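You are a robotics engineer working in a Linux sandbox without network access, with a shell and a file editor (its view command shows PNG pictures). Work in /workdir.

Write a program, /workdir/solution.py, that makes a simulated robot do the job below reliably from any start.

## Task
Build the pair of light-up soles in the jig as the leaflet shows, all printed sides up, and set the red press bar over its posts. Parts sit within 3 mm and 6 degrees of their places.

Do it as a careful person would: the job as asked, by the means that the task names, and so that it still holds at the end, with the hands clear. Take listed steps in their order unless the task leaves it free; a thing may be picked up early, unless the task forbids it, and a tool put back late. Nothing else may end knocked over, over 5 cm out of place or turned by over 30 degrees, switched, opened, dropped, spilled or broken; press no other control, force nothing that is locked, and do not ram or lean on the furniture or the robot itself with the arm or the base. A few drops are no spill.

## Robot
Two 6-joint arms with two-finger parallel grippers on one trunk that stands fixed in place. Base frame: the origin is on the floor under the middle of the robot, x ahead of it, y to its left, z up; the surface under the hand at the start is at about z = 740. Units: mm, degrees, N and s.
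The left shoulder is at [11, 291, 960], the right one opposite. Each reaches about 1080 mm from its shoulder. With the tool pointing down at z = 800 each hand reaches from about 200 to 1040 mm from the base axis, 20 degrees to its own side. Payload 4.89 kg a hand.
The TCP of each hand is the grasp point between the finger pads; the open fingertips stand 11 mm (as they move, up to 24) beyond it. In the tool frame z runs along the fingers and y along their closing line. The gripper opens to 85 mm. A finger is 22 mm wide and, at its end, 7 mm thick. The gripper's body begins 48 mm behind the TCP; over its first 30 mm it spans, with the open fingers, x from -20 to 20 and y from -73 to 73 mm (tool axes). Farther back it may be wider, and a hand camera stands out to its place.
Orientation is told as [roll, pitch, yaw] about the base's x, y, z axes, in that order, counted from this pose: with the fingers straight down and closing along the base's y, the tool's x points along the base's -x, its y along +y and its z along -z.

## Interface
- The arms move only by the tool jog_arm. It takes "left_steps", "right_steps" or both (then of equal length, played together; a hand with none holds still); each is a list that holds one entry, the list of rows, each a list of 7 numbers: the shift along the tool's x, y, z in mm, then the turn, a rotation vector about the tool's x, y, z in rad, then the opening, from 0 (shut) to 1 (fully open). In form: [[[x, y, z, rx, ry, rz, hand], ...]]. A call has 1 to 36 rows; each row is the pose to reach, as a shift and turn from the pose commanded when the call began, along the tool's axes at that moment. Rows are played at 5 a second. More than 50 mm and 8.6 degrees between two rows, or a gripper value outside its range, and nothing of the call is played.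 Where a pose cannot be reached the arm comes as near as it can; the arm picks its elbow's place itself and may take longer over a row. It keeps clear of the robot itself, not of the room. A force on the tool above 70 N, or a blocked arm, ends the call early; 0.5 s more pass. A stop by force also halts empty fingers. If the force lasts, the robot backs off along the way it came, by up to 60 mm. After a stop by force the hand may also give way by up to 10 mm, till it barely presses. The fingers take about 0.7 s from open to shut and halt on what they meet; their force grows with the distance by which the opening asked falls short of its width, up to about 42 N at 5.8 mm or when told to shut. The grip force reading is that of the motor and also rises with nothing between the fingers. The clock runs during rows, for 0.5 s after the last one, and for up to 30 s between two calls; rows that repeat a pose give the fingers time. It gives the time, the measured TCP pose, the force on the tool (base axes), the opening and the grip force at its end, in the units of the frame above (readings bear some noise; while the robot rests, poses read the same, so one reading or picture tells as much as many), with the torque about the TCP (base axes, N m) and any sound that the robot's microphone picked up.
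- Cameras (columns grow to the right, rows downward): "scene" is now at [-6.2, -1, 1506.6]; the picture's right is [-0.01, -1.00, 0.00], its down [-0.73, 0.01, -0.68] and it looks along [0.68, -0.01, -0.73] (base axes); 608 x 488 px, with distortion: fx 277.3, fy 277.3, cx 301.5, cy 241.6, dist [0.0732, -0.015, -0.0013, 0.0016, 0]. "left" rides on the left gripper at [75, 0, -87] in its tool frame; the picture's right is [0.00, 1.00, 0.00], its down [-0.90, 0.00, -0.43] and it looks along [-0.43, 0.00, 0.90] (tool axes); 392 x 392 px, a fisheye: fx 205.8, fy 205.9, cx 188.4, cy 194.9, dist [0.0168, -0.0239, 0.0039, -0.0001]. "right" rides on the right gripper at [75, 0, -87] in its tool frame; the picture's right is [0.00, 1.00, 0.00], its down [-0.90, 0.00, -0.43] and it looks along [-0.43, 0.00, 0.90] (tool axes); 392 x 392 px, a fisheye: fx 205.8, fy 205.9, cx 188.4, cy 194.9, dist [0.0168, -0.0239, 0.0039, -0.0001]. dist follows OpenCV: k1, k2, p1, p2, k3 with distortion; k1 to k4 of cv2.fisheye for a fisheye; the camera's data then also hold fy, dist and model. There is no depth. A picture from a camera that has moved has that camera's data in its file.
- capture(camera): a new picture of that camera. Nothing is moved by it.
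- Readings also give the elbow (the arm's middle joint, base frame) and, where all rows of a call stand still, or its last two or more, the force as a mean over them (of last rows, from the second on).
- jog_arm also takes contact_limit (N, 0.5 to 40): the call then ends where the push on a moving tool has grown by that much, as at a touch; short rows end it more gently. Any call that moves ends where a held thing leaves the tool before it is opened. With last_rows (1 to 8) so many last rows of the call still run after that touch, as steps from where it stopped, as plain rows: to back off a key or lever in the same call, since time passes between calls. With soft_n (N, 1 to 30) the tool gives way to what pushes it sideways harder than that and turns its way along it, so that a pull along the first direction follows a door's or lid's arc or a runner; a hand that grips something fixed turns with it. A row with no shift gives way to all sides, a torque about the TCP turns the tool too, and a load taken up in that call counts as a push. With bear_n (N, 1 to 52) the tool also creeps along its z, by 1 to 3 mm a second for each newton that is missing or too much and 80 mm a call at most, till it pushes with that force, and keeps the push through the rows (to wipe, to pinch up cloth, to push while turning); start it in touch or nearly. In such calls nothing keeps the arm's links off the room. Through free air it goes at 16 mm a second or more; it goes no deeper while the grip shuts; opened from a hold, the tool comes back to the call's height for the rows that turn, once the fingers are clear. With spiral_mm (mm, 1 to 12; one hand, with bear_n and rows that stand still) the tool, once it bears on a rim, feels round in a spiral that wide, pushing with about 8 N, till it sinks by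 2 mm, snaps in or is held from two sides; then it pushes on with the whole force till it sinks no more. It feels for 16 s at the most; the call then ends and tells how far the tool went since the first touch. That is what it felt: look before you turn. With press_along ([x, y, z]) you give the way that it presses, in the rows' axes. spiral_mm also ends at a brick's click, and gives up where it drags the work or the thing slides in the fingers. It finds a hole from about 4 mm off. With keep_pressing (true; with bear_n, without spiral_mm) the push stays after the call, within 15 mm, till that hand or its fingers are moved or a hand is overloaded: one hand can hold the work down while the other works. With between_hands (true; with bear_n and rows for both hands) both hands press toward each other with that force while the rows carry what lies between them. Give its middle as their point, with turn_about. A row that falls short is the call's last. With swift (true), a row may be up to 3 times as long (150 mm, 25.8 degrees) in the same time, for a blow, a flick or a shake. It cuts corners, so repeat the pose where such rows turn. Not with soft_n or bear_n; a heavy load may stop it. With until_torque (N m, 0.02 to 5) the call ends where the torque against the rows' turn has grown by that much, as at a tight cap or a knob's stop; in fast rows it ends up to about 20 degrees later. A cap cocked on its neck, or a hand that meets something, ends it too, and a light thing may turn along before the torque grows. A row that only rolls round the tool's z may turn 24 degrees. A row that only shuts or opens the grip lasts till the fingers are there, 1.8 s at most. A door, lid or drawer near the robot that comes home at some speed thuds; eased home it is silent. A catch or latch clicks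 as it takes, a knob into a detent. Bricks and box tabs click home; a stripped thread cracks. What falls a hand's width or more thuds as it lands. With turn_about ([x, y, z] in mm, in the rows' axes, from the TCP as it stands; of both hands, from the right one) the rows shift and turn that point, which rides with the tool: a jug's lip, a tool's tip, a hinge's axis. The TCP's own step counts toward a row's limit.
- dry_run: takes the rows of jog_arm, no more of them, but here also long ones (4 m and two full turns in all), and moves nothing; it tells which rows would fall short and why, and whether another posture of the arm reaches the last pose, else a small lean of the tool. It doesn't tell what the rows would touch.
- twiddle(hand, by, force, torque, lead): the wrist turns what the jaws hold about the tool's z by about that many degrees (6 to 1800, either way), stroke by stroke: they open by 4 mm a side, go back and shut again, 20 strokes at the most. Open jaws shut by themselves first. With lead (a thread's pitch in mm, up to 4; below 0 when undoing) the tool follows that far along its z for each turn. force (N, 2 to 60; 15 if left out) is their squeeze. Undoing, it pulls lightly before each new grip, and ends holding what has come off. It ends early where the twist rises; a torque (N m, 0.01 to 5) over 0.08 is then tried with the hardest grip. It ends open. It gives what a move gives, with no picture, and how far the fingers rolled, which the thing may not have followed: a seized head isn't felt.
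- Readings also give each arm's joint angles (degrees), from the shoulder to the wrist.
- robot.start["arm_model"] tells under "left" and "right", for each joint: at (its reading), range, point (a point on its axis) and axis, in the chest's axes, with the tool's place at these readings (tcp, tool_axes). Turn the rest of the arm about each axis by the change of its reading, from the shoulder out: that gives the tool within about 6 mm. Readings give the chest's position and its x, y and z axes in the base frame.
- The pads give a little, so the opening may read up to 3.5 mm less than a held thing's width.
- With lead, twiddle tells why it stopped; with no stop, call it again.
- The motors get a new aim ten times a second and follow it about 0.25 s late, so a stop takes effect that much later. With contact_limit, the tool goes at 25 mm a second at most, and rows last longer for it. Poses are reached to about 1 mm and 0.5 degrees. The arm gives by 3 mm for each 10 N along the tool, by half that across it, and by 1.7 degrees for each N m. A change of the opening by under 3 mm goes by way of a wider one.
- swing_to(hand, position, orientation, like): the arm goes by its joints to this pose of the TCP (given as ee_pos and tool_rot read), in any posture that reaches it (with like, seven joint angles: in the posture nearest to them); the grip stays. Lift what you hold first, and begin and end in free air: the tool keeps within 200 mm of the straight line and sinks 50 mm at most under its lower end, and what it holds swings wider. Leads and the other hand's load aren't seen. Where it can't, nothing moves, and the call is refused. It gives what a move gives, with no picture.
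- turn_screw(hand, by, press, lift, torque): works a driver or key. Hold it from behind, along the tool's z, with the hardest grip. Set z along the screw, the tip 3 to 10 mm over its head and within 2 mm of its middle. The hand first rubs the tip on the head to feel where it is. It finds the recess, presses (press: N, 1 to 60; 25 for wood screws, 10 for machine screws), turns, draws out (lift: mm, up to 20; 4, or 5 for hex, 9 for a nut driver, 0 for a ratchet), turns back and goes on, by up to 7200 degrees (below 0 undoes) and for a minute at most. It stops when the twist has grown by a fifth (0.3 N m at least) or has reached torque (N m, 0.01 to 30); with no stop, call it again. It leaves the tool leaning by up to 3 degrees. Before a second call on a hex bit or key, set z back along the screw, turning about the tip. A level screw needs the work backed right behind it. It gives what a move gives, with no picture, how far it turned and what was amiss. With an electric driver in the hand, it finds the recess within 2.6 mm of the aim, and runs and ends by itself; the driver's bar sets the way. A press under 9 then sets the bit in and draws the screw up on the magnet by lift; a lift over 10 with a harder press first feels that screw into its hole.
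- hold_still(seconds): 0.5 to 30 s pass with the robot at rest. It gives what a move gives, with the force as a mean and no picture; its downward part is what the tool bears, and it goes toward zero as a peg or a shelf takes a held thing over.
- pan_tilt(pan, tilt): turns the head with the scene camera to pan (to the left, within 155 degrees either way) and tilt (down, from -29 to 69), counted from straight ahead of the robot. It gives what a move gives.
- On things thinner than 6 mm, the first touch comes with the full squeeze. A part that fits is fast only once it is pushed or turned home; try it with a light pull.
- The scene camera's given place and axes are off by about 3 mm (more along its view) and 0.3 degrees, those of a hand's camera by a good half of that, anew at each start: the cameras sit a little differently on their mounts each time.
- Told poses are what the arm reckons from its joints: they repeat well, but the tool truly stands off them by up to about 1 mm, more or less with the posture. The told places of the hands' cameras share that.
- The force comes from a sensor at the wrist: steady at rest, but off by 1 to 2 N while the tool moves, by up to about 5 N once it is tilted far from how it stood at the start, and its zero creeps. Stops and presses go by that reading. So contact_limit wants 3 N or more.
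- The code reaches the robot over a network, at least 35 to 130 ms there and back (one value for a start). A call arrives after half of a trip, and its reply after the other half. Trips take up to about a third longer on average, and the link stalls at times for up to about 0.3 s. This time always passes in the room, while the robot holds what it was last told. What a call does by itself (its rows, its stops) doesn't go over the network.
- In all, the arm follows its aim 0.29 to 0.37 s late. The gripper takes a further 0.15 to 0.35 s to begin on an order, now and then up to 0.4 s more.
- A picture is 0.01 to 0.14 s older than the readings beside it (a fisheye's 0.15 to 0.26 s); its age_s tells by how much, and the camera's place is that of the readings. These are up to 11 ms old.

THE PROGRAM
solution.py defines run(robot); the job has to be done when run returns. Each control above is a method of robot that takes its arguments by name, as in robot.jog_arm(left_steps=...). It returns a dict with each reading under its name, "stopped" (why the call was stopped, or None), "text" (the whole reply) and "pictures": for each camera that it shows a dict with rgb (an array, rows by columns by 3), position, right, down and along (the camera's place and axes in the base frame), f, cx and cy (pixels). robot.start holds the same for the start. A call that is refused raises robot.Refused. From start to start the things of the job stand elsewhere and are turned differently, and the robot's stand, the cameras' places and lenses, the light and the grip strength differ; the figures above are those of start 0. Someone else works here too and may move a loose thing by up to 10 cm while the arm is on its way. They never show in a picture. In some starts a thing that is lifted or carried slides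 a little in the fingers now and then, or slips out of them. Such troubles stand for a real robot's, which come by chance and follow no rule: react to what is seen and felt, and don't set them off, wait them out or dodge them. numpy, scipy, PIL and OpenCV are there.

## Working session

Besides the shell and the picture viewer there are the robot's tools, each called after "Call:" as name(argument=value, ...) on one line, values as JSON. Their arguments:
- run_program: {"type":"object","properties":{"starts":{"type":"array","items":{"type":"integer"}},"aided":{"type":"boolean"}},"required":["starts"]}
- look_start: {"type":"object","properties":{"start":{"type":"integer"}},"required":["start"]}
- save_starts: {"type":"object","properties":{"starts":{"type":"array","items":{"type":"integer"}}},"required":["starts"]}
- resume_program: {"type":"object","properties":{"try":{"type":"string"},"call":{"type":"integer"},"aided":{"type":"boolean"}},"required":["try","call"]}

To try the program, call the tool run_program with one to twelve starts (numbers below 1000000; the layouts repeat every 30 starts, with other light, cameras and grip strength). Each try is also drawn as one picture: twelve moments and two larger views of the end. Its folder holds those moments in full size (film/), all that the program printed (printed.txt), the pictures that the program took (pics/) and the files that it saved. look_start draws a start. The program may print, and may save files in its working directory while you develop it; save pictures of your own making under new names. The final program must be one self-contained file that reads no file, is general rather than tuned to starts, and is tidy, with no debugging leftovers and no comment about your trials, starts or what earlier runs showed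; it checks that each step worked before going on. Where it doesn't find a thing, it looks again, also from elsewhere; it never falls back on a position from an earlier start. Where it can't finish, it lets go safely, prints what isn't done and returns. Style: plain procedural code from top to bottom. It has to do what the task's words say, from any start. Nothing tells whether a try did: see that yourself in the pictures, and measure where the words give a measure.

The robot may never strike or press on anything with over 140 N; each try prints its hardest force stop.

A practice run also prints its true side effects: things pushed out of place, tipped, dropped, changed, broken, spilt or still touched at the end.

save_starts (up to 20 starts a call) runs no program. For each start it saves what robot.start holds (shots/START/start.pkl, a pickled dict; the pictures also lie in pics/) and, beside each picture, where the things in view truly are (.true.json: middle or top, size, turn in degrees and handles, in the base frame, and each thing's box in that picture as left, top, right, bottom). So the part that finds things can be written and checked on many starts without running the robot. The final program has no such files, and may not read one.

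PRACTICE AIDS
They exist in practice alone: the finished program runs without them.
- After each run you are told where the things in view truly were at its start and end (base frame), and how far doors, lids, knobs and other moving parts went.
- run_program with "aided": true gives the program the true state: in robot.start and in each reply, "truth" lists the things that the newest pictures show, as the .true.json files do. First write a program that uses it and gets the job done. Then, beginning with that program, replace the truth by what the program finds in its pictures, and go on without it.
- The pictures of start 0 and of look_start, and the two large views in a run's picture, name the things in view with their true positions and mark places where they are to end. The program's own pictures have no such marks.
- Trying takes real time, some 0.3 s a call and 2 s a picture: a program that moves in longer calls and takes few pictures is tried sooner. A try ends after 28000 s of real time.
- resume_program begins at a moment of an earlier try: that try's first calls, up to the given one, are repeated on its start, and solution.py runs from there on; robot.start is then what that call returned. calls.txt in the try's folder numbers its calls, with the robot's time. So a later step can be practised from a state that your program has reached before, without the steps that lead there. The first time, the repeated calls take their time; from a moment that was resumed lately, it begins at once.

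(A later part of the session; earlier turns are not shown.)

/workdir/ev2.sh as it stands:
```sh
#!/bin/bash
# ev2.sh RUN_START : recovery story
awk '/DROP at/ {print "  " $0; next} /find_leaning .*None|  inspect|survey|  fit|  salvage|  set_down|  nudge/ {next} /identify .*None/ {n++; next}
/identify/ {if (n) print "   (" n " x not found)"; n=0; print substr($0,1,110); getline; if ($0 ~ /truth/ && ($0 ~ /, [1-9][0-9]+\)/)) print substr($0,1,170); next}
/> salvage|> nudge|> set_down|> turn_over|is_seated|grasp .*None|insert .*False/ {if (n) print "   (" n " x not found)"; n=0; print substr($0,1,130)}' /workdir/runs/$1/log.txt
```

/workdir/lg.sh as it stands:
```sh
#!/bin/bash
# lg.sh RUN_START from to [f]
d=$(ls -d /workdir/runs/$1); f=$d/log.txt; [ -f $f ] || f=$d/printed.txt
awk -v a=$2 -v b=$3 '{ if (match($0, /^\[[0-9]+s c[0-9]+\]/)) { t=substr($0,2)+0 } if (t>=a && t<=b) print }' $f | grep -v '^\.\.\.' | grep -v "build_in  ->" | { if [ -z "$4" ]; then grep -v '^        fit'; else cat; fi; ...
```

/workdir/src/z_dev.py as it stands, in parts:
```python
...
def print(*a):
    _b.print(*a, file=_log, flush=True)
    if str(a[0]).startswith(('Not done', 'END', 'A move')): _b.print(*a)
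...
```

Call:
run_program(starts=[130,131,133,134,135,136], aided=true)

```text
start 130: the program ran to its end; ended at 706 s after 398 calls; force stops 0; side effects: none; picture: runs/028_start130/film.png
truly, at the start (base frame, mm): left outsole middle [628.0, -24.0, 749.0], turned -102.0 degrees; light module middle [803.0, 448.0, 746.0], turned 150.0 degrees; arch support middle [758.0, 61.0, 746.0], turned -136.0 degrees; toe cushion middle [808.0, -52.0, 746.0], turned -35.0 degrees; left midsole middle [563.0, 492.0, 759.0], turned -96.0 degrees; left insole middle [606.0, -247.0, 758.0], turned -96.0 degrees; right outsole middle [671.0, 345.0, 749.0], turned -98.0 degrees; light module middle [748.0, 259.0, 746.0], turned 82.0 degrees; arch support middle [818.0, -236.0, 746.0], turned 66.0 degrees; toe cushion middle [779.0, -185.0, 746.0], turned -16.0 degrees; right midsole middle [613.0, -154.0, 759.0], turned -93.0 degrees; right insole middle [570.0, 584.0, 758.0], turned -93.0 degrees; press bar middle [464.0, -382.0, 752.0], turned -27.0 degrees; wooden rest middle [606.0, -200.0, 748.0], turned -94.0 degrees
truly, at the end (base frame, mm): left outsole middle [615.0, 202.0, 757.0], turned -90.0 degrees; light module middle [803.0, 448.0, 746.0], turned 150.0 degrees; arch support middle [758.0, 61.0, 746.0], turned -136.0 degrees; toe cushion middle [808.0, -52.0, 746.0], turned -35.0 degrees; left insole middle [615.0, 202.0, 766.0], turned -90.0 degrees; right outsole middle [615.0, 97.0, 757.0], turned -90.0 degrees; light module middle [748.0, 259.0, 746.0], turned 82.0 degrees; arch support middle [818.0, -236.0, 746.0], turned 66.0 degrees; toe cushion middle [779.0, -185.0, 746.0], turned -16.0 degrees; right midsole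 middle [615.0, 98.0, 760.0], turned -90.0 degrees; right insole middle [608.0, 227.0, 771.0], turned -90.0 degrees; press bar middle [464.0, -382.0, 752.0], turned -27.0 degrees; wooden rest middle [563.0, 538.0, 748.0], turned -94.0 degrees
Not done (dev) insole [702s c397]
Not done: left light module, right light module, left arch support, right arch support, left toe cushion, right toe cushion, right insole, press bar
END [706s c398] 5 done; views 116 cpu 84

start 131: the program ran to its end; ended at 770 s after 434 calls; force stops 0; side effects: none; picture: runs/028_start131/film.png
truly, at the start (base frame, mm): left outsole middle [619.0, -68.0, 749.0], turned -104.0 degrees; light module middle [879.0, 570.0, 746.0], turned -93.0 degrees; arch support middle [917.0, -286.0, 746.0], turned 10.0 degrees; toe cushion middle [791.0, 37.0, 746.0], turned -126.0 degrees; left midsole middle [580.0, 498.0, 759.0], turned -81.0 degrees; left insole middle [579.0, -290.0, 758.0], turned -82.0 degrees; right outsole middle [639.0, 344.0, 749.0], turned -85.0 degrees; light module middle [794.0, 142.0, 746.0], turned 99.0 degrees; arch support middle [778.0, -30.0, 746.0], turned 156.0 degrees; toe cushion middle [737.0, -455.0, 746.0], turned 24.0 degrees; right midsole middle [564.0, -198.0, 759.0], turned -79.0 degrees; right insole middle [563.0, 589.0, 758.0], turned -78.0 degrees; press bar middle [773.0, -372.0, 752.0], turned 1.0 degrees; wooden rest middle [568.0, -244.0, 748.0], turned -81.0 degrees
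truly, at the end (base frame, mm): left outsole middle [665.0, 202.0, 757.0], turned -90.0 degrees; light module middle [879.0, 570.0, 746.0], turned -93.0 degrees; arch support middle [917.0, -286.0, 746.0], turned 10.0 degrees; toe cushion middle [791.0, 37.0, 746.0], turned -126.0 degrees; left insole middle [664.0, 202.0, 766.0], turned -90.0 degrees; right outsole middle [665.0, 97.0, 757.0], turned -90.0 degrees; light module middle [794.0, 142.0, 746.0], turned 99.0 degrees; arch support middle [778.0, -30.0, 746.0], turned 156.0 degrees; toe cushion middle [737.0, -455.0, 746.0], turned 24.0 degrees; right insole middle [665.0, 97.0, 766.0], turned -90.0 degrees; press bar middle [773.0, -372.0, 752.0], turned 1.0 degrees; wooden rest middle [568.0, 548.0, 748.0], turned -79.0 degrees; wooden rest middle [568.0, -244.0, 748.0], turned -81.0 degrees
Not done: left light module, right light module, left arch support, right arch support, left toe cushion, right toe cushion, press bar
END [770s c434] 6 done; views 110 cpu 94

start 133: the program ran to its end; ended at 512 s after 298 calls; force stops 0; side effects: none; picture: runs/028_start133/film.png
truly, at the start (base frame, mm): left outsole middle [689.0, -21.0, 749.0], turned 111.0 degrees; light module middle [784.0, 555.0, 746.0], turned 134.0 degrees; arch support middle [842.0, -204.0, 746.0], turned 111.0 degrees; toe cushion middle [760.0, -404.0, 746.0], turned 76.0 degrees; left midsole middle [582.0, 459.0, 759.0], turned -93.0 degrees; left insole middle [591.0, -250.0, 758.0], turned -90.0 degrees; right outsole middle [521.0, 335.0, 749.0], turned -102.0 degrees; light module middle [695.0, 304.0, 746.0], turned -100.0 degrees; arch support middle [844.0, -80.0, 746.0], turned -54.0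 degrees; toe cushion middle [727.0, -204.0, 746.0], turned 91.0 degrees; right midsole middle [588.0, -157.0, 759.0], turned -87.0 degrees; right insole middle [584.0, 552.0, 758.0], turned -90.0 degrees; press bar middle [577.0, -334.0, 752.0], turned -3.0 degrees; wooden rest middle [587.0, -203.0, 748.0], turned -88.0 degrees; leaflet middle [940.0, 250.0, 873.0], turned -83.0 degrees; wooden rest middle [580.0, 505.0, 748.0], turned -91.0 degrees
truly, at the end (base frame, mm): left outsole middle [615.0, 202.0, 757.0], turned -90.0 degrees; light module middle [784.0, 555.0, 746.0], turned 134.0 degrees; arch support middle [842.0, -204.0, 746.0], turned 111.0 degrees; toe cushion middle [760.0, -404.0, 746.0], turned 76.0 degrees; left insole middle [616.0, 203.0, 766.0], turned -90.0 degrees; right outsole middle [615.0, 97.0, 757.0], turned -90.0 degrees; light module middle [695.0, 304.0, 746.0], turned -99.0 degrees; arch support middle [844.0, -80.0, 746.0], turned -54.0 degrees; toe cushion middle [727.0, -204.0, 746.0], turned 91.0 degrees; right insole middle [615.0, 97.0, 766.0], turned -90.0 degrees; press bar middle [577.0, -334.0, 752.0], turned -3.0 degrees; wooden rest middle [580.0, 506.0, 748.0], turned -91.0 degrees
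Not done: left light module, right light module, left arch support, right arch support, left toe cushion, right toe cushion, press bar
END [512s c298] 6 done; views 66 cpu 41

start 134: the program ran to its end; ended at 808 s after 421 calls; force stops 0; side effects: none; picture: runs/028_start134/film.png
truly, at the start (base frame, mm): left outsole middle [587.0, -66.0, 749.0], turned -95.0 degrees; light module middle [670.0, 282.0, 746.0], turned -134.0 degrees; arch support middle [816.0, 77.0, 746.0], turned -122.0 degrees; toe cushion middle [763.0, -152.0, 746.0], turned -61.0 degrees; left midsole middle [791.0, 317.0, 759.0], turned -90.0 degrees; left insole middle [614.0, -286.0, 758.0], turned -107.0 degrees; right outsole middle [577.0, 593.0, 749.0], turned 115.0 degrees; light module middle [853.0, 10.0, 746.0], turned 35.0 degrees; arch support middle [865.0, -189.0, 746.0], turned 64.0 degrees; toe cushion middle [837.0, -305.0, 746.0], turned -136.0 degrees; right midsole middle [639.0, -197.0, 759.0], turned -104.0 degrees; right insole middle [790.0, 410.0, 758.0], turned -87.0 degrees; press bar middle [772.0, -422.0, 752.0], turned 157.0 degrees; wooden rest middle [624.0, -241.0, 748.0], turned -105.0 degrees; wooden rest middle [787.0, 363.0, 748.0], turned -89.0 degrees
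truly, at the end (base frame, mm): left outsole middle [665.0, 152.0, 757.0], turned -90.0 degrees; light module middle [670.0, 282.0, 746.0], turned -134.0 degrees; arch support middle [816.0, 77.0, 746.0], turned -122.0 degrees; toe cushion middle [763.0, -152.0, 746.0], turned -61.0 degrees; left insole middle [665.0, 152.0, 766.0], turned -90.0 degrees; right outsole middle [665.0, 47.0, 757.0], turned -90.0 degrees; light module middle [853.0, 10.0, 746.0], turned 35.0 degrees; arch support middle [865.0, -189.0, 746.0], turned 64.0 degrees; toe cushion middle [837.0, -305.0, 746.0], turned -136.0 degrees; right insole middle [665.0, 47.0, 766.0], turned -89.0 degrees; press bar middle [772.0, -422.0, 752.0], turned 157.0 degrees
Not done: left light module, right light module, left arch support, right arch support, left toe cushion, right toe cushion, press bar
END [808s c421] 6 done; views 118 cpu 130

start 135: the program ran to its end; ended at 742 s after 396 calls; force stops 0; side effects: none; picture: runs/028_start135/film.png
truly, at the start (base frame, mm): left outsole middle [695.0, -86.0, 749.0], turned -103.0 degrees; light module middle [823.0, 397.0, 746.0], turned -94.0 degrees; arch support middle [867.0, -109.0, 746.0], turned 146.0 degrees; toe cushion middle [972.0, -253.0, 746.0], turned -25.0 degrees; left midsole middle [692.0, 432.0, 759.0], turned -66.0 degrees; left insole middle [725.0, -308.0, 758.0], turned -61.0 degrees; right outsole middle [661.0, 284.0, 749.0], turned -84.0 degrees; light module middle [788.0, 241.0, 746.0], turned 91.0 degrees; arch support middle [897.0, 57.0, 746.0], turned -5.0 degrees; toe cushion middle [988.0, -376.0, 746.0], turned 64.0 degrees; right midsole middle [678.0, -228.0, 759.0], turned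 -58.0 degrees; right insole middle [652.0, 516.0, 758.0], turned -63.0 degrees; press bar middle [715.0, -468.0, 752.0], turned -23.0 degrees; wooden rest middle [699.0, -269.0, 748.0], turned -59.0 degrees
truly, at the end (base frame, mm): left outsole middle [765.0, 152.0, 757.0], turned -90.0 degrees; light module middle [823.0, 397.0, 746.0], turned -94.0 degrees; arch support middle [867.0, -109.0, 746.0], turned 146.0 degrees; toe cushion middle [972.0, -253.0, 746.0], turned -25.0 degrees; left insole middle [764.0, 152.0, 766.0], turned -90.0 degrees; right outsole middle [765.0, 47.0, 757.0], turned -90.0 degrees; light module middle [788.0, 241.0, 746.0], turned 91.0 degrees; arch support middle [897.0, 57.0, 746.0], turned -5.0 degrees; toe cushion middle [988.0, -376.0, 746.0], turned 64.0 degrees; right insole middle [764.0, 47.0, 766.0], turned -90.0 degrees; press bar middle [715.0, -468.0, 752.0], turned -23.0 degrees; wooden rest middle [669.0, 473.0, 748.0], turned -65.0 degrees
Not done: left light module, right light module, left arch support, right arch support, left toe cushion, right toe cushion, press bar
END [742s c396] 6 done; views 90 cpu 77

start 136: the program ran to its end; ended at 635 s after 332 calls; force stops 0; side effects: none; picture: runs/028_start136/film.png
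truly, at the start (base frame, mm): left outsole middle [579.0, 33.0, 749.0], turned -96.0 degrees; light module middle [792.0, 272.0, 746.0], turned -75.0 degrees; arch support middle [790.0, -81.0, 746.0], turned 110.0 degrees; toe cushion middle [787.0, 132.0, 746.0], turned -146.0 degrees; left midsole middle [567.0, 507.0, 759.0], turned -116.0 degrees; left insole middle [532.0, -183.0, 758.0], turned -110.0 degrees; right outsole middle [813.0, 490.0, 749.0], turned 1.0 degrees; light module middle [857.0, 347.0, 746.0], turned -140.0 degrees; arch support middle [707.0, -210.0, 746.0], turned -130.0 degrees; toe cushion middle [989.0, -101.0, 746.0], turned -1.0 degrees; right midsole middle [561.0, -95.0, 759.0], turned -107.0 degrees; right insole middle [605.0, 592.0, 758.0], turned -113.0 degrees; press bar middle [579.0, -358.0, 752.0], turned -28.0 degrees; wooden rest middle [544.0, -138.0, 748.0], turned -108.0 degrees; wooden rest middle [584.0, 551.0, 748.0], turned -114.0 degrees
truly, at the end (base frame, mm): left outsole middle [587.0, 56.0, 774.0], turned -10.0 degrees; light module middle [792.0, 272.0, 746.0], turned -75.0 degrees; arch support middle [790.0, -81.0, 746.0], turned 110.0 degrees; toe cushion middle [787.0, 132.0, 746.0], turned -146.0 degrees; left midsole middle [567.0, 507.0, 759.0], turned -116.0 degrees; left insole middle [532.0, -183.0, 758.0], turned -110.0 degrees; right outsole middle [665.0, 147.0, 757.0], turned -90.0 degrees; light module middle [857.0, 347.0, 746.0], turned -140.0 degrees; arch support middle [707.0, -210.0, 746.0], turned -130.0 degrees; toe cushion middle [989.0, -101.0, 746.0], turned -1.0 degrees; right midsole middle [561.0, -95.0, 759.0], turned -107.0 degrees; right insole middle [605.0,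 592.0, 758.0], turned -113.0 degrees; press bar middle [579.0, -358.0, 752.0], turned -28.0 degrees; wooden rest middle [584.0, 551.0, 748.0], turned -114.0 degrees
Not done (dev) outsole [632s c331]
Not done: left outsole, left light module, right light module, left arch support, right arch support, left toe cushion, right toe cushion, left midsole, right midsole, left insole, right insole, press bar
END [635s c332] 1 done; views 137 cpu 179
```

```bash
cd /workdir; echo == 130; ./ev2.sh 028_start130 | tail -40; echo == 136; ./ev2.sh 028_start136 | head -40
```

```text
== 130
[172s c101]   is_seated [left outsole right] -> True 
[176s c103]   identify [midsole] -> [left (562.02 492.49 756.43 -6.01 -0 -0.01)] 
        DROP at row 8 of 11
[189s c110]   insert  -> False 
[196s c115]   is_seated [left midsole left] -> False 
[198s c117]   identify [midsole] -> [left (600.02 232.52 768.21 4.12 0.34 -0.2)] 
[200s c119]   identify [midsole] -> [left (599.63 232.61 767.59 3.94 -0.05 0.79)] 
[234s c141]   is_seated [left midsole left] -> True 
[242s c145]   identify [midsole] -> [right (613.27 -153.89 756.22 -2.73 -0.04 0.01)] 
        DROP at row 7 of 10
[254s c152]   insert  -> False 
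[261s c157]   is_seated [right midsole right] -> False 
[270s c161]   identify [midsole] -> [right (611.61 61.5 780.36 2.89 1.39 -40.38)] 
        truth [('left mids', [615.0, 203.0, 760.0], -1.0, 0), ('right mid', [612.0, 63.0, 782.0], 4.0, 40)]
[270s c161] > salvage [ midsole (611.56 63.77 763.94 2.89 0 0) 54.05 -40.38] {}
[295s c170] > set_down [ left midsole right (611.56 63.77 740 2.89 0 0) (0 0 -38.82 0 0 0) 6.70 52.00] {}
[320s c181]   identify [midsole] -> [right (917.5 620.73 740.39 -73.52 -0.05 -0.13)] 
[323s c183]   identify [midsole] -> [right (917.63 620.73 740.38 -73.49 -0.05 -0.1)] 
[371s c206]   is_seated [left midsole right] -> True 
[381s c210]   identify [insole] -> [left (606.91 -246.25 756.37 -5.78 -0 0.02)] 
        DROP at row 9 of 12
[394s c217]   insert  -> False 
[401s c222]   is_seated [right insole left] -> False 
[410s c226]   identify [insole] -> [left (611.12 67.18 767.17 -3.48 -0.19 0.11)] 
   (1 x not found)
[417s c230]   identify [insole] -> [left (611.61 66.91 767.1 -3.48 -0.35 -0.52)] 
[451s c252]   is_seated [left insole left] -> True 
[454s c254]   identify [insole] -> [right (568.95 585.25 756.5 -2.98 -0.03 -0.03)] 
        DROP at row 10 of 13
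[468s c261]   insert  -> False 
[475s c266]   is_seated [left insole right] -> False 
   (5 x not found)
[500s c280]   identify [insole] -> [right (600.35 232.5 768.91 0.29 -1.57 -22.54)] 
        truth [('left inso', [615.0, 202.0, 766.0], 0.0, 0), ('right ins', [601.0, 233.0, 770.0], 0.0, 22)]
[500s c280] > salvage [ insole (600.29 233.36 759.19 0.29 0 0) 61.76 -22.54] {}
[500s c280] > nudge [ insole (600.29 233.36 759.19 0.29 0 0)] {}
   (5 x not found)
[542s c300]   identify [insole] -> [right (607.16 227.81 768.9 0.25 0.35 0.81)] 
   (34 x not found)
[702s c397]   is_seated [left insole right] -> False 
== 136
[59s c31]   identify [outsole] -> [left (580.14 32.73 740.34 -6.16 -0.14 0.01)] 
[68s c35]   identify [outsole] -> [left (579.44 34.03 740.52 -6.21 -0.17 0.06)] 
        DROP at row 3 of 6
[81s c42]   insert  -> False 
[88s c47]   is_seated [left outsole left] -> False 
   (2 x not found)
[108s c55]   identify [outsole] -> [right (812.18 490.88 740.54 91.55 -0.09 0.05)] 
        truth [('left outs', [587.0, 56.0, 774.0], 80.0, 90), ('right out', [813.0, 490.0, 749.0], 91.0, 0)]
        DROP at row 8 of 11
[122s c62]   insert  -> False 
[130s c67]   is_seated [left outsole right] -> False 
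[132s c69]   identify [outsole] -> [right (731.35 322.08 753.52 59.75 -0.17 -0)] 
        truth [('left outs', [587.0, 56.0, 774.0], 80.0, 90), ('right out', [732.0, 321.0, 762.0], 60.0, 0)]
[134s c71]   identify [outsole] -> [right (731.34 321.8 753.57 59.71 -0.46 -0.02)] 
        truth [('left outs', [587.0, 56.0, 774.0], 80.0, 90), ('right out', [732.0, 321.0, 762.0], 60.0, 0)]
[161s c88]   is_seated [left outsole right] -> True 
   (100 x not found)
[632s c331]   is_seated [left outsole left] -> False 
```

```bash
cd /workdir && W=210 ./lg.sh 028_start130 498 560 f | head -70
```

```text
[500s c280]   identify [insole] -> [right (600.35 232.5 768.91 0.29 -1.57 -22.54)] 
        truth [('left inso', [615.0, 202.0, 766.0], 0.0, 0), ('right ins', [601.0, 233.0, 770.0], 0.0, 22)]
[500s c280]   inspect  -> {pose=(600.29 233.36 759.19 0.29 0 0) breadth=61.76 slant=-22.54} 
[500s c280] > salvage [ insole (600.29 233.36 759.19 0.29 0 0) 61.76 -22.54] {}
[500s c280] > nudge [ insole (600.29 233.36 759.19 0.29 0 0)] {}
      move left touch ok (608.4 280.4 778.1 -139.9 0 -0.2) want (608.49 281.04 778 -140 0 0) F [-0.5, -0.6, 0.5] gap 2.3  
      move left touch STOP (628.6 258.3 778.9 -139.9 0.1 -0.2) want (629.06 256.52 778 -140 0 0) F [-0.7, 2.1, 1.9] gap 2.3  
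[515s c286]   nudge  -> (616.36 214.21 740 0.29 0 0) 
[515s c286]   salvage  -> (616.36 214.21 740 0.29 0 0) 
[515s c286] > inspect [ insole (616.36 214.21 740 0.29 0 0)] {}
        fit [63] (584.01 215.12 808.48 175.59 41.03 -5.17) q=0.30
        fit [63] (568.27 198.66 808.63 -11.03 -72.2 39.86) q=0.00
        fit [63] (588.42 214.76 810.97 177.72 38.29 -10.24) q=0.45
        fit [63] (546.6 235.24 775.41 -16.1 -30 -39.82) q=0.31
        fit [63] (632.17 236.29 772.42 22.26 51.86 -29.52) q=0.22
        fit [63] (624.98 230.17 802.71 -155.7 -41.22 34.72) q=0.20
        fit [63] (608.09 228.57 768.84 0.54 0.68 -2.99) q=0.66
        fit [63] (624.35 231.32 795.2 -155.39 -38.28 34.53) q=0.21
        fit [63] (600.43 208.02 792.48 12.08 -42.14 17.6) q=0.30
        fit [63] (599.03 213.97 795.4 -178.82 45.73 2.73) q=0.26
        fit [63] (599.58 208 800.76 10.84 -37.05 29.33) q=0.24
        fit [63] (599.55 213.55 799.85 -177.93 47.94 -4.92) q=0.15
        fit [63] (624.32 202.87 783.58 160.88 -26.76 -28.87) q=0.18
        fit [63] (598.61 221.36 788.33 -9.59 -22.43 -6.05) q=0.35
        fit [63] (608.88 205.7 756.22 169.37 7.45 -39.96) q=0.00
        fit [63] (608.82 212.47 767.19 -17.23 12.18 -52.22) q=0.00
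[521s c288]   find_leaning [insole] -> None 
[521s c288]   identify [insole] -> None 
        truth [('left inso', [615.0, 202.0, 766.0], 0.0, 0), ('right ins', [608.0, 227.0, 771.0], 0.0, 0)]
        fit [64] (576.01 226.09 795.28 -168.73 41.44 19.72) q=0.38
        fit [64] (575.55 231.7 789.93 11.59 -45.04 -12.1) q=0.24
        fit [64] (578.3 227.21 809.85 -166.96 47.37 1.8) q=0.40
        fit [64] (573.55 232.66 790.56 12.91 -46.72 -15.58) q=0.19
        fit [64] (623.33 233.81 783.94 -170.05 -30.69 46.86) q=0.17
        fit [64] (625.3 230.14 788.75 1.93 23.82 -27.4) q=0.23
        fit [64] (617 230.74 783.31 -165.86 -23.59 36.25) q=0.21
        fit [64] (616.82 231.22 796.99 1.12 22.68 -33.3) q=0.25
        fit [64] (583.62 213.35 786.88 27.44 -40.66 -1.19) q=0.25
        fit [64] (576.64 220.67 798.46 -153.57 48.5 -5.42) q=0.24
        fit [64] (590.74 214.22 783.94 23.78 -33.4 0.05) q=0.32
        fit [64] (583.69 220.85 793.15 -155.31 52.24 15.69) q=0.22
        fit [64] (606.66 215.76 787.83 -17.57 31.2 -37.79) q=0.20
        fit [64] (608.96 210.47 778.12 164.12 -5.19 -7.66) q=0.24
        fit [64] (612.84 220.33 793.8 -9.43 19.01 -20.72) q=0.26
        fit [64] (613.79 211.38 783.65 162.29 -12.32 -8.32) q=0.17
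[524s c290]   find_leaning [insole] -> None 
[524s c290]   identify [insole] -> None 
        truth [('left inso', [615.0, 202.0, 766.0], 0.0, 0), ('right ins', [608.0, 227.0, 771.0], 0.0, 0)]
[524s c290]   inspect  -> None 
[528s c292]   survey [] ->  
        truth []
[528s c292] > inspect [ insole (675.66 238.66 756 -96 0 0)] {}
        fit [66] (625.36 209.25 778.19 41.82 -41.16 26.06) q=0.16
        fit [66] (630.68 207.76 784.59 -134.6 44.76 -26.13) q=0.15
        fit [66] (626.1 209.08 770.78 39.29 -37.45 26.45) q=0.16
        fit [66] (633.69 208.69 791.57 -135.03 46.45 -26.48) q=0.15
        fit [66] (592.72 226.58 765.54 -9.24 -43.52 -12.7) q=0.31
        fit [66] (612.32 224.6 838.61 -166.53 -30.41 37.22) q=0.35
        fit [66] (623.17 232.31 783.01 5.29 36.78 -31.43) q=0.35
        fit [66] (612.57 222.79 832.29 -164.15 -30.44 31.96) q=0.29
        fit [66] (614.75 239.48 798.41 -158.62 -49.32 56.95) q=0.41
        fit [66] (608.7 228.15 759.25 4.02 11.88 -4.83) q=0.19
        fit [66] (621.67 231.71 812.58 -159.57 -45.69 42.97) q=0.24
        fit [66] (611.87 226.98 781.91 2.76 19.82 -9.56) q=0.57
        fit [66] (609.23 229.45 758.84 3.66 7.71 15.14) q=0.46
        fit [66] (587.83 230.26 808.49 -176.89 -13.44 -56.87) q=0.00
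        fit [66] (607.44 228.26 768.3 0.22 -0.07 2.87) q=0.61
        fit [66] (605.76 231.34 804.47 -172.19 11.55 -48.61) q=0.36
[532s c294]   find_leaning [insole] -> None 
[532s c294]   identify [insole] -> None 
```

View /workdir/runs/028_start136/film.png

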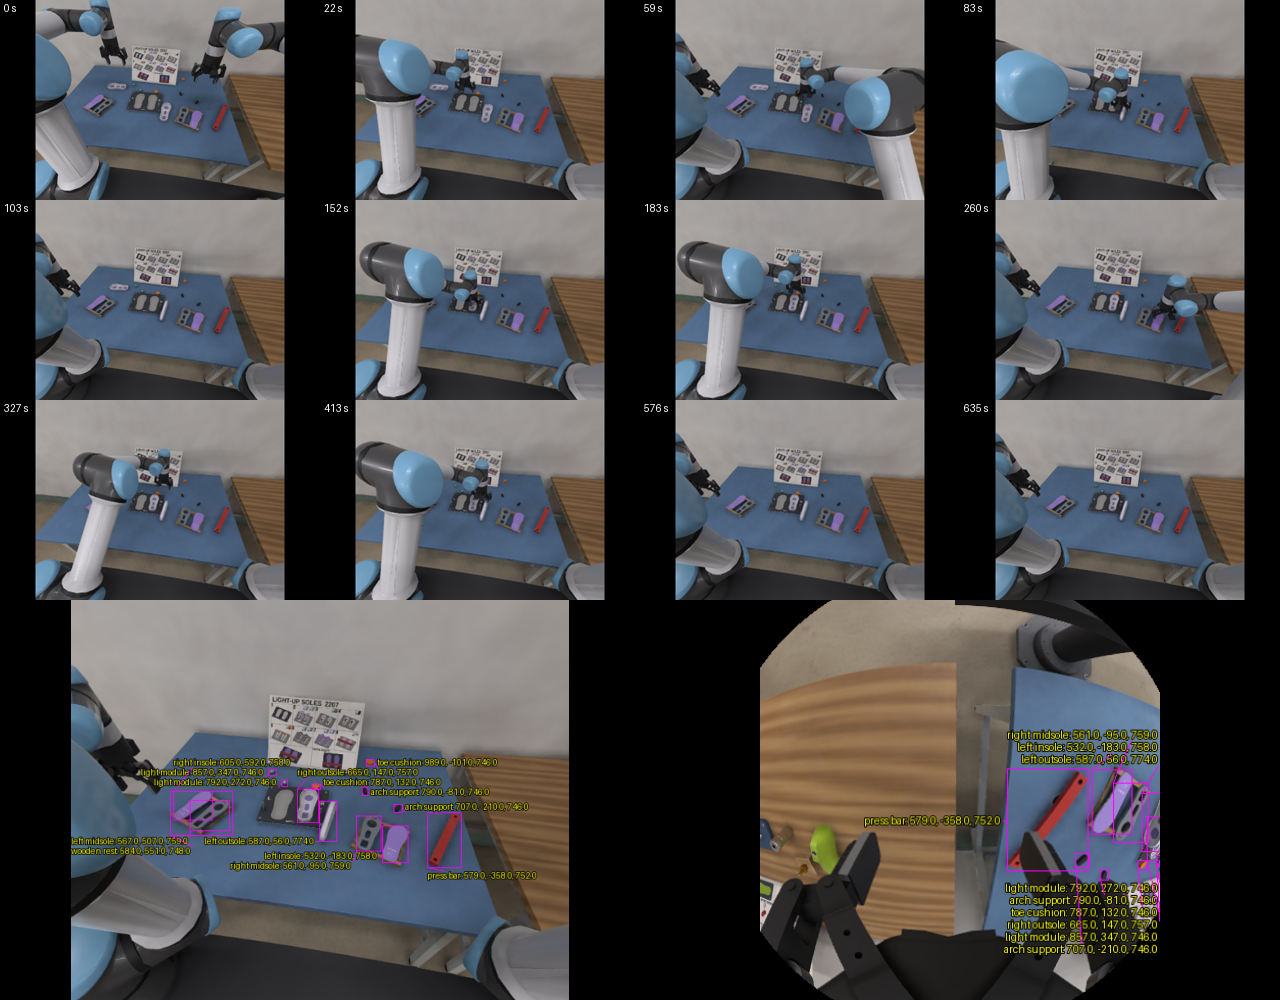

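```bash
cd /workdir && ls runs/024_start213 runs/025_start213 | head -40; sed -n 25,135p runs/024_start213/calls.txt | cut -c1-170
```

```text
runs/024_start213:
calls.txt
film
film.png
pics
printed.txt
solution.py

runs/025_start213:
calls.txt
film
film.png
fits.pkl
log.txt
pics
printed.txt
rig116.pkl
rig139.pkl
rig161.pkl
rig173.pkl
rig197.pkl
rig221.pkl
rig244.pkl
rig268.pkl
rig29.pkl
rig294.pkl
rig320.pkl
rig346.pkl
rig44.pkl
rig52.pkl
rig71.pkl
rig93.pkl
solution.py
view1.pkl
view10.pkl
view11.pkl
view12.pkl
view13.pkl
view14.pkl
view15.pkl
25 48.3 s capture
26 50.5 s jog_arm
27 52.9 s jog_arm
28 54.0 s jog_arm
29 54.9 s swing_to
30 60.2 s jog_arm
31 60.4 s capture
32 63.4 s jog_arm
33 63.5 s capture
34 64.7 s jog_arm
35 67.0 s jog_arm
36 69.2 s jog_arm
37 70.5 s jog_arm
38 72.5 s jog_arm
39 73.7 s hold_still
40 75.8 s jog_arm
41 77.8 s jog_arm
42 78.7 s swing_to
43 81.1 s jog_arm
44 81.2 s capture
45 85.8 s jog_arm
46 86.8 s swing_to
47 90.7 s jog_arm
48 90.8 s capture
49 93.0 s jog_arm
50 93.1 s capture
51 96.8 s jog_arm
52 97.0 s capture
53 102.5 s jog_arm
54 102.7 s capture
55 105.4 s jog_arm
56 105.5 s capture
57 106.5 s jog_arm
58 108.9 s jog_arm
59 111.0 s jog_arm
60 112.4 s jog_arm
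61 115.1 s jog_arm
62 116.3 s hold_still
63 118.6 s jog_arm
64 120.3 s jog_arm
65 121.3 s jog_arm
66 122.2 s swing_to
67 124.2 s jog_arm
68 124.3 s capture
69 128.9 s jog_arm
70 129.9 s swing_to
71 133.8 s jog_arm
72 134.0 s capture
73 136.3 s jog_arm
74 136.4 s capture
75 139.9 s jog_arm
76 140.1 s capture
77 144.8 s jog_arm
78 144.9 s capture
79 147.7 s jog_arm
80 147.8 s capture
81 148.8 s jog_arm
82 151.2 s jog_arm
83 153.3 s jog_arm
84 154.7 s jog_arm
85 157.3 s jog_arm
86 158.5 s hold_still
87 160.8 s jog_arm
88 162.6 s jog_arm
89 163.5 s swing_to
90 166.1 s jog_arm
91 166.2 s capture
92 168.1 s jog_arm
93 168.2 s capture
94 170.5 s jog_arm
95 170.7 s capture
96 174.2 s jog_arm
97 174.3 s capture
98 179.1 s jog_arm
99 179.2 s capture
100 181.8 s jog_arm
101 181.9 s capture
102 182.9 s jog_arm
103 185.2 s jog_arm
104 187.6 s jog_arm
105 188.9 s jog_arm
106 191.7 s jog_arm
107 192.9 s hold_still
108 195.2 s jog_arm
109 196.9 s jog_arm
110 197.9 s swing_to
111 200.2 s jog_arm
112 200.3 s capture
113 202.3 s jog_arm
114 202.4 s capture
115 204.7 s jog_arm
116 204.8 s capture
117 208.3 s jog_arm
118 208.5 s capture
119 213.6 s jog_arm
120 213.8 s capture
121 216.2 s jog_arm
122 216.4 s capture
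123 217.4 s jog_arm
124 219.8 s jog_arm
125 221.9 s jog_arm
126 223.3 s jog_arm
127 227.8 s jog_arm
128 228.9 s hold_still
129 231.1 s jog_arm
130 232.8 s jog_arm
131 233.8 s swing_to
132 237.9 s jog_arm
133 238.0 s capture
134 239.9 s jog_arm
135 240.1 s capture
```

```bash
cd /workdir && cp solution.py /tmp/dev_sol.py && cat > solution.py <<'EOF'
def run(robot):
    print(robot.start['text'][:1500])
    for hand in ('left', 'right'):
        robot.capture(camera=hand)
EOF
W=220 ./lg.sh 025_start213 55 135 | head -50
```

```text
[55s c29]   calibrate [right] -> True (616.16 99.64 740.33 -0.05 0 0)(1.17 2.98 2.66 -0 0.1 -0.14)(858.08 141.08 740 0 0 0)
[55s c29] > inspect [ outsole (551.76 -101.24 740 0 0 0)] {}
[58s c31]   identify [outsole] -> [left (556.8 -98.48 740.41 -0.27 -0.16 -0.04)] 
        truth [('left outs', [556.0, -99.0, 749.0], 0.0, 0), ('right out', [585.0, 306.0, 749.0], 196.0, 0)]
[58s c31]   inspect  -> {hand=right grip=(-28 0 27.7 0 0 0) width=58.50 opening=67.50 direct=True cost=4.92 kind=outsole side=left pose=(556.8 -98.48 740.41 -0.27 -0.16 -0.04) view= overturned=False} 
      move right touch ok (528.8 -98.6 768.2 -0.1 -0.1 0) want (528.89 -98.42 768.13 -0.23 0 0) F [0.1, 0.2, 0.2] gap 67.3  
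      move right  ok (528.9 -98.4 768.6 -0.1 -0.1 0) want  F [-0.1, 0.0, -0.2] gap 58.9  
[68s c37]   grasp [] -> (27.94 -0.08 -28.16 -0.13 -0.03 -0.06) 
[68s c37] > insert [ outsole left right (27.94 -0.08 -28.16 -0.13 -0.03 -0.06) 58.50] {}
      left the tool [428.7, 560.8, 1021.2] [558.0, 27.4, 845.8] 85.3 54.8
      move right  STOP (559 25.7 845.7 -0 -0.1 -0.4) want (588.28 152.18 791.51 0.09 0.03 0) F [0.4, 0.0, -0.1] gap 51.9  
[71s c39]   insert  -> False 
      move right  ok (559 25.8 845.7 -0 -0.1 -0.4) want  F [0.4, 0.0, -0.2] gap 66.7  
[79s c44]   is_seated [right outsole left] -> False 
        truth [('left outs', [548.0, -101.0, 749.0], -1.0, 0), ('right out', [585.0, 306.0, 749.0], 196.0, 0)]
[79s c44] > inspect [ outsole (616.16 99.64 740.33 -0.05 0 0)] {}
[88s c48]   identify [outsole] -> None 
        truth [('left outs', [548.0, -101.0, 749.0], -1.0, 0), ('right out', [585.0, 306.0, 749.0], 196.0, 0)]
[90s c50]   identify [outsole] -> None 
        truth [('left outs', [548.0, -101.0, 749.0], -1.0, 0), ('right out', [585.0, 306.0, 749.0], 196.0, 0)]
[90s c50]   inspect  -> None 
[94s c52]   survey [] ->  
        truth []
[94s c52] > inspect [ outsole (545.76 -104.24 740 0 0 0)] {}
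[100s c54]   identify [outsole] -> [left (548.87 -100.76 740.19 -0.61 -0.16 0.01)] 
        truth [('left outs', [548.0, -101.0, 749.0], -1.0, 0), ('right out', [585.0, 306.0, 749.0], 196.0, 0)]
[100s c54]   inspect  -> {hand=right grip=(-28 0 27.7 0 0 0) width=58.50 opening=67.50 direct=True cost=4.83 kind=outsole side=left pose=(548.87 -100.76 740.19 -0.61 -0.16 0.01) view= overturned=False} 
      move right touch ok (521.5 -100.8 767.7 -0.7 0.1 -0.3) want (520.86 -100.45 767.97 -0.61 0 0) F [0.3, 0.2, 0.1] gap 67.9  
      move right  ok (520.4 -100.7 768.1 -0.8 0.1 -0.3) want  F [0.1, -0.2, 0.6] gap 59.2  
[109s c60]   grasp [] -> (28.51 0.49 -27.67 0.19 -0.32 0.29) 
[109s c60] > insert [ outsole left right (28.51 0.49 -27.67 0.19 -0.32 0.29) 58.50] {}
[112s c62]   measure_held [right outsole left] -> (27.82 -0.25 -27.49 0.53 -0.32 0.2) 
      move right bear ok (588.7 153.1 775.9 -0.3 0.3 -0.1) want  F [-1.1, -0.6, 4.6] gap 59.2  
[116s c64]   insert  -> True 
      move right  ok (588.7 153 776 -0.3 0.3 0) want  F [-0.1, -0.1, 0.1] gap 62.9  
[125s c71]   is_seated [right outsole left] -> True 
        truth [('left outs', [615.0, 152.0, 757.0], 0.0, 0), ('right out', [585.0, 306.0, 749.0], 196.0, 0)]
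[125s c71] > inspect [ outsole (581.76 303.76 740 -162 0 0)] {}
[134s c75]   identify [outsole] -> [right (584.17 306.25 740.53 -163.42 -0.07 0)] 
        truth [('left outs', [615.0, 152.0, 757.0], 0.0, 0), ('right out', [585.0, 306.0, 749.0], 196.0, 0)]
[134s c75]   inspect  -> {hand=left grip=(-28 0 27.7 180 0 0) width=58.50 opening=67.50 direct=True cost=4.70 kind=outsole side=right pose=(584.17 306.25 740.53 -163.42 -0.07 0) view= overturned=False} 
      move left touch ok (611.2 314 768.3 16.4 0 -0.1) want (610.85 314.28 768.33 16.53 0 0) F [-0.1, -0.4, 0.6] gap 67.3  
      move left  ok (611.1 314 768.5 16.4 0 -0.1) want  F [0.0, -0.3, 0.6] gap 58.9  
```

Call:
resume_program(try="024_start213", call=60)

```text
start 213: the program ran to its end; ended at 113 s after 2 calls; force stops 0; side effects: outsole l is still touched; picture: runs/029_start213/film.png
truly, at the start (base frame, mm): left outsole middle [556.0, -99.0, 749.0], turned -90.0 degrees; light module middle [794.0, 212.0, 746.0], turned -88.0 degrees; arch support middle [735.0, 94.0, 746.0], turned 21.0 degrees; toe cushion middle [828.0, -303.0, 746.0], turned -17.0 degrees; left midsole middle [660.0, 454.0, 759.0], turned -60.0 degrees; left insole middle [549.0, -302.0, 758.0], turned -85.0 degrees; right outsole middle [585.0, 306.0, 749.0], turned 106.0 degrees; light module middle [726.0, 289.0, 746.0], turned -100.0 degrees; arch support middle [798.0, 106.0, 746.0], turned -1.0 degrees; toe cushion middle [520.0, -421.0, 746.0], turned 142.0 degrees; right midsole middle [538.0, -210.0, 759.0], turned -82.0 degrees; right insole middle [611.0, 533.0, 758.0], turned -57.0 degrees; press bar middle [759.0, -97.0, 752.0], turned 91.0 degrees; leaflet middle [943.0, 138.0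, 873.0], turned -90.0 degrees; wooden rest middle [540.0, -256.0, 748.0], turned -83.0 degrees; wooden rest middle [633.0, 492.0, 748.0], turned -58.0 degrees
truly, at the end (base frame, mm): left outsole middle [548.0, -102.0, 764.0], turned -90.0 degrees; light module middle [794.0, 212.0, 746.0], turned -88.0 degrees; arch support middle [735.0, 94.0, 746.0], turned 21.0 degrees; toe cushion middle [828.0, -303.0, 746.0], turned -17.0 degrees; left midsole middle [660.0, 454.0, 759.0], turned -60.0 degrees; left insole middle [549.0, -302.0, 758.0], turned -85.0 degrees; right outsole middle [585.0, 306.0, 749.0], turned 106.0 degrees; light module middle [726.0, 289.0, 746.0], turned -100.0 degrees; arch support middle [798.0, 106.0, 746.0], turned -1.0 degrees; toe cushion middle [520.0, -421.0, 746.0], turned 142.0 degrees; right midsole middle [538.0, -210.0, 759.0], turned -82.0 degrees; right insole middle [611.0, 533.0, 758.0], turned -57.0 degrees; press bar middle [759.0, -97.0, 752.0], turned 91.0 degrees; wooden rest middle [540.0, -256.0, 748.0], turned -83.0 degrees; wooden rest middle [633.0, 492.0, 748.0], turned -58.0 degrees
t: 112.4
left_ee_pos: [429.9, 559.8, 1020.1]
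left_tool_rot: [-0.1, 0.0, -0.1]
left_contact_force: [0.2, -0.2, 0.4]
left_wrist_torque: [0.02, 0.02, 0.01]
left_finger_gap: 85.3
left_finger_force: 0.0
left_joint angles: [-40.6, -14.2, 0.0, 120.5, 106.2, 90.0, -40.6]
left_elbow: [-15.0, 347.0, 1372.0]
right_ee_pos: [521.1, -102.0, 783.4]
right_tool_rot: [0.1, 0.1, 0.0]
right_contact_force: [0.2, 0.1, -1.1]
right_wrist_torque: [0.0, 0.04, -0.01]
right_finger_gap: 58.9
right_finger_force: 27.8
right_joint angles: [20.7, 28.4, 0.0, 113.5, 141.8, 89.8, 20.6]
right_elbow: [247.0, -342.2, 1334.1]
right joints allow a turn about the tool's z of: [150.0, -190.0]
chest position: [0.1, -0.0, 959.8]
chest axes: [[1.0, 0.0, -0.0001], [0.0, 1.0, 0.0], [0.0001, 0.0, 1.0]]
head pan, tilt: [8.1, 46.1]
```

Call:
resume_program(try="024_start213", call=61)

```text
start 213: the program ran to its end; ended at 116 s after 2 calls; force stops 0; side effects: outsole l is still touched; picture: runs/030_start213/film.png
truly, at the start (base frame, mm): left outsole middle [556.0, -99.0, 749.0], turned -90.0 degrees; light module middle [794.0, 212.0, 746.0], turned -88.0 degrees; arch support middle [735.0, 94.0, 746.0], turned 21.0 degrees; toe cushion middle [828.0, -303.0, 746.0], turned -17.0 degrees; left midsole middle [660.0, 454.0, 759.0], turned -60.0 degrees; left insole middle [549.0, -302.0, 758.0], turned -85.0 degrees; right outsole middle [585.0, 306.0, 749.0], turned 106.0 degrees; light module middle [726.0, 289.0, 746.0], turned -100.0 degrees; arch support middle [798.0, 106.0, 746.0], turned -1.0 degrees; toe cushion middle [520.0, -421.0, 746.0], turned 142.0 degrees; right midsole middle [538.0, -210.0, 759.0], turned -82.0 degrees; right insole middle [611.0, 533.0, 758.0], turned -57.0 degrees; press bar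 middle [759.0, -97.0, 752.0], turned 91.0 degrees; leaflet middle [943.0, 138.0, 873.0], turned -90.0 degrees; wooden rest middle [540.0, -256.0, 748.0], turned -83.0 degrees; wooden rest middle [633.0, 492.0, 748.0], turned -58.0 degrees
truly, at the end (base frame, mm): left outsole middle [615.0, 151.0, 772.0], turned -91.0 degrees; arch support middle [735.0, 94.0, 746.0], turned 21.0 degrees; toe cushion middle [828.0, -303.0, 746.0], turned -17.0 degrees; left midsole middle [660.0, 454.0, 759.0], turned -60.0 degrees; left insole middle [549.0, -302.0, 758.0], turned -85.0 degrees; right outsole middle [585.0, 306.0, 749.0], turned 106.0 degrees; light module middle [726.0, 289.0, 746.0], turned -100.0 degrees; arch support middle [798.0, 106.0, 746.0], turned -1.0 degrees; right midsole middle [538.0, -210.0, 759.0], turned -82.0 degrees; right insole middle [611.0, 533.0, 758.0], turned -57.0 degrees; press bar middle [759.0, -97.0, 752.0], turned 91.0 degrees; wooden rest middle [633.0, 492.0, 748.0], turned -58.0 degrees; leaflet middle [943.0, 138.0, 873.0], turned -90.0 degrees; wooden rest middle [540.0, -256.0, 748.0], turned -83.0 degrees
t: 115.5
left_ee_pos: [430.1, 559.5, 1020.0]
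left_tool_rot: [-0.1, 0.0, -0.1]
left_contact_force: [0.4, -0.1, 0.5]
left_mean force: [0.29, -0.37, 0.33]
left_wrist_torque: [0.01, 0.05, 0.02]
left_finger_gap: 85.3
left_finger_force: 0.0
left_joint angles: [-40.5, -14.2, 0.0, 120.5, 106.2, 90.0, -40.6]
left_elbow: [-15.0, 346.9, 1372.2]
right_ee_pos: [587.5, 151.8, 791.4]
right_tool_rot: [0.1, 0.1, 0.0]
right_contact_force: [0.0, -0.1, -0.5]
right_mean force: [0.3, 0.16, -0.8]
right_wrist_torque: [0.02, 0.01, -0.01]
right_finger_gap: 58.0
right_finger_force: 25.3
right_joint angles: [37.3, 50.4, 0.0, 69.8, 120.2, 89.8, 37.3]
right_elbow: [316.1, -215.9, 1231.0]
right joints allow a turn about the tool's z of: [130.0, -210.0]
chest position: [0.2, -0.0, 959.8]
chest axes: [[1.0, 0.0, -0.0001], [0.0, 1.0, 0.0], [0.0001, 0.0, 1.0]]
head pan, tilt: [8.1, 46.1]
```

```bash
cd /workdir && ./ev2.sh 026_start213 | head -20; grep -m3 truth runs/026_start213/log.txt | cut -c1-220; cat runs/030_start213/calls.txt | tail -5; ls runs/030_start213/pics runs/024_start213/film
```

```text
[242s c4]   identify [outsole] -> [left (578.36 14.1 772.36 4.95 0.18 -42.3)] 
        truth [('left outs', [578.0, 21.0, 779.0], 5.0, 43), ('right out', [595.0, 211.0, 784.0], 97.0, 52)]
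[242s c4] > salvage [ outsole (577.83 20.47 752.67 4.95 0 0) 66.78] {}
[260s c10] > set_down [ left outsole left (577.83 20.47 740 4.95 0 0) (0 0 -36.04 0 0 0) 46.70 0.00] {}
[277s c18]   identify [outsole] -> [left (941.3 502.31 740.82 -15.03 -0.17 0.01)] 
        truth [('left outs', [942.0, 502.0, 749.0], -15.0, 0), ('right out', [595.0, 211.0, 784.0], 97.0, 52)]
[279s c20]   identify [outsole] -> [left (941.29 502.37 740.65 -15.01 -0.15 0.05)] 
        truth [('left outs', [942.0, 502.0, 749.0], -15.0, 0), ('right out', [595.0, 211.0, 784.0], 97.0, 52)]
[339s c44]   is_seated [left outsole left] -> True 
[341s c46]   identify [outsole] -> [right (610.14 241.3 751.37 156.48 4.52 9.19)] 
        truth [('left outs', [615.0, 153.0, 757.0], 0.0, 0), ('right out', [610.0, 243.0, 760.0], 156.0, 12)]
[344s c48]   identify [outsole] -> [right (610.1 240.99 751.46 156.57 4.69 10.19)] 
        truth [('left outs', [615.0, 153.0, 757.0], 0.0, 0), ('right out', [610.0, 243.0, 760.0], 156.0, 12)]
[376s c65]   is_seated [left outsole right] -> True 
        truth [('left outs', [578.0, 21.0, 779.0], 5.0, 43), ('right out', [595.0, 211.0, 784.0], 97.0, 52)]
        truth [('left outs', [942.0, 502.0, 749.0], -15.0, 0), ('right out', [595.0, 211.0, 784.0], 97.0, 52)]
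        truth [('left outs', [942.0, 502.0, 749.0], -15.0, 0), ('right out', [595.0, 211.0, 784.0], 97.0, 52)]
59 111.0 s jog_arm
60 112.4 s jog_arm
61 115.5 s jog_arm
62 115.7 s capture
63 115.8 s capture
runs/024_start213/film:
00_0s.png
01_22s.png
02_48s.png
03_86s.png
04_109s.png
05_136s.png
06_166s.png
07_208s.png
08_246s.png
09_325s.png
10_404s.png
11_484s.png

runs/030_start213/pics:
081_left.json
081_left.png
082_right.json
082_right.png
```

Call:
resume_program(try="024_start213", call=62)

```text
start 213: the program ran to its end; ended at 117 s after 2 calls; force stops 0; side effects: outsole l is still touched; picture: runs/031_start213/film.png
truly, at the start (base frame, mm): left outsole middle [556.0, -99.0, 749.0], turned -90.0 degrees; light module middle [794.0, 212.0, 746.0], turned -88.0 degrees; arch support middle [735.0, 94.0, 746.0], turned 21.0 degrees; toe cushion middle [828.0, -303.0, 746.0], turned -17.0 degrees; left midsole middle [660.0, 454.0, 759.0], turned -60.0 degrees; left insole middle [549.0, -302.0, 758.0], turned -85.0 degrees; right outsole middle [585.0, 306.0, 749.0], turned 106.0 degrees; light module middle [726.0, 289.0, 746.0], turned -100.0 degrees; arch support middle [798.0, 106.0, 746.0], turned -1.0 degrees; toe cushion middle [520.0, -421.0, 746.0], turned 142.0 degrees; right midsole middle [538.0, -210.0, 759.0], turned -82.0 degrees; right insole middle [611.0, 533.0, 758.0], turned -57.0 degrees; press bar middle [759.0, -97.0, 752.0], turned 91.0 degrees; leaflet middle [943.0, 138.0, 873.0], turned -90.0 degrees; wooden rest middle [540.0, -256.0, 748.0], turned -83.0 degrees; wooden rest middle [633.0, 492.0, 748.0], turned -58.0 degrees
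truly, at the end (base frame, mm): left outsole middle [615.0, 151.0, 773.0], turned -90.0 degrees; arch support middle [735.0, 94.0, 746.0], turned 21.0 degrees; toe cushion middle [828.0, -303.0, 746.0], turned -17.0 degrees; left midsole middle [660.0, 454.0, 759.0], turned -60.0 degrees; left insole middle [549.0, -302.0, 758.0], turned -85.0 degrees; right outsole middle [585.0, 306.0, 749.0], turned 106.0 degrees; light module middle [726.0, 289.0, 746.0], turned -100.0 degrees; arch support middle [798.0, 106.0, 746.0], turned -1.0 degrees; right midsole middle [538.0, -210.0, 759.0], turned -82.0 degrees; right insole middle [611.0, 533.0, 758.0], turned -57.0 degrees; press bar middle [759.0, -97.0, 752.0], turned 91.0 degrees; wooden rest middle [633.0, 492.0, 748.0], turned -58.0 degrees; leaflet middle [943.0, 138.0, 873.0], turned -90.0 degrees; wooden rest middle [540.0, -256.0, 748.0], turned -83.0 degrees
t: 116.7
left_ee_pos: [430.0, 559.5, 1020.0]
left_tool_rot: [-0.1, 0.0, -0.1]
left_contact_force: [0.1, -0.4, 0.4]
left_mean force: [0.21, -0.45, 0.44]
left_wrist_torque: [0.05, 0.03, 0.03]
left_finger_gap: 85.3
left_finger_force: 0.0
left_joint angles: [-40.5, -14.2, 0.0, 120.5, 106.2, 90.0, -40.6]
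left_elbow: [-15.0, 346.9, 1372.2]
right_ee_pos: [587.5, 151.8, 791.6]
right_tool_rot: [0.1, 0.1, 0.0]
right_contact_force: [0.1, -0.2, -0.4]
right_mean force: [0.06, -0.08, -0.44]
right_wrist_torque: [0.04, 0.02, -0.01]
right_finger_gap: 58.9
right_finger_force: 27.4
right_joint angles: [37.3, 50.4, 0.0, 69.8, 120.2, 89.8, 37.3]
right_elbow: [316.1, -215.9, 1231.0]
chest position: [0.1, -0.0, 959.8]
chest axes: [[1.0, 0.0, 0.0], [0.0, 1.0, 0.0], [0.0, 0.0, 1.0]]
head pan, tilt: [8.1, 46.1]
```

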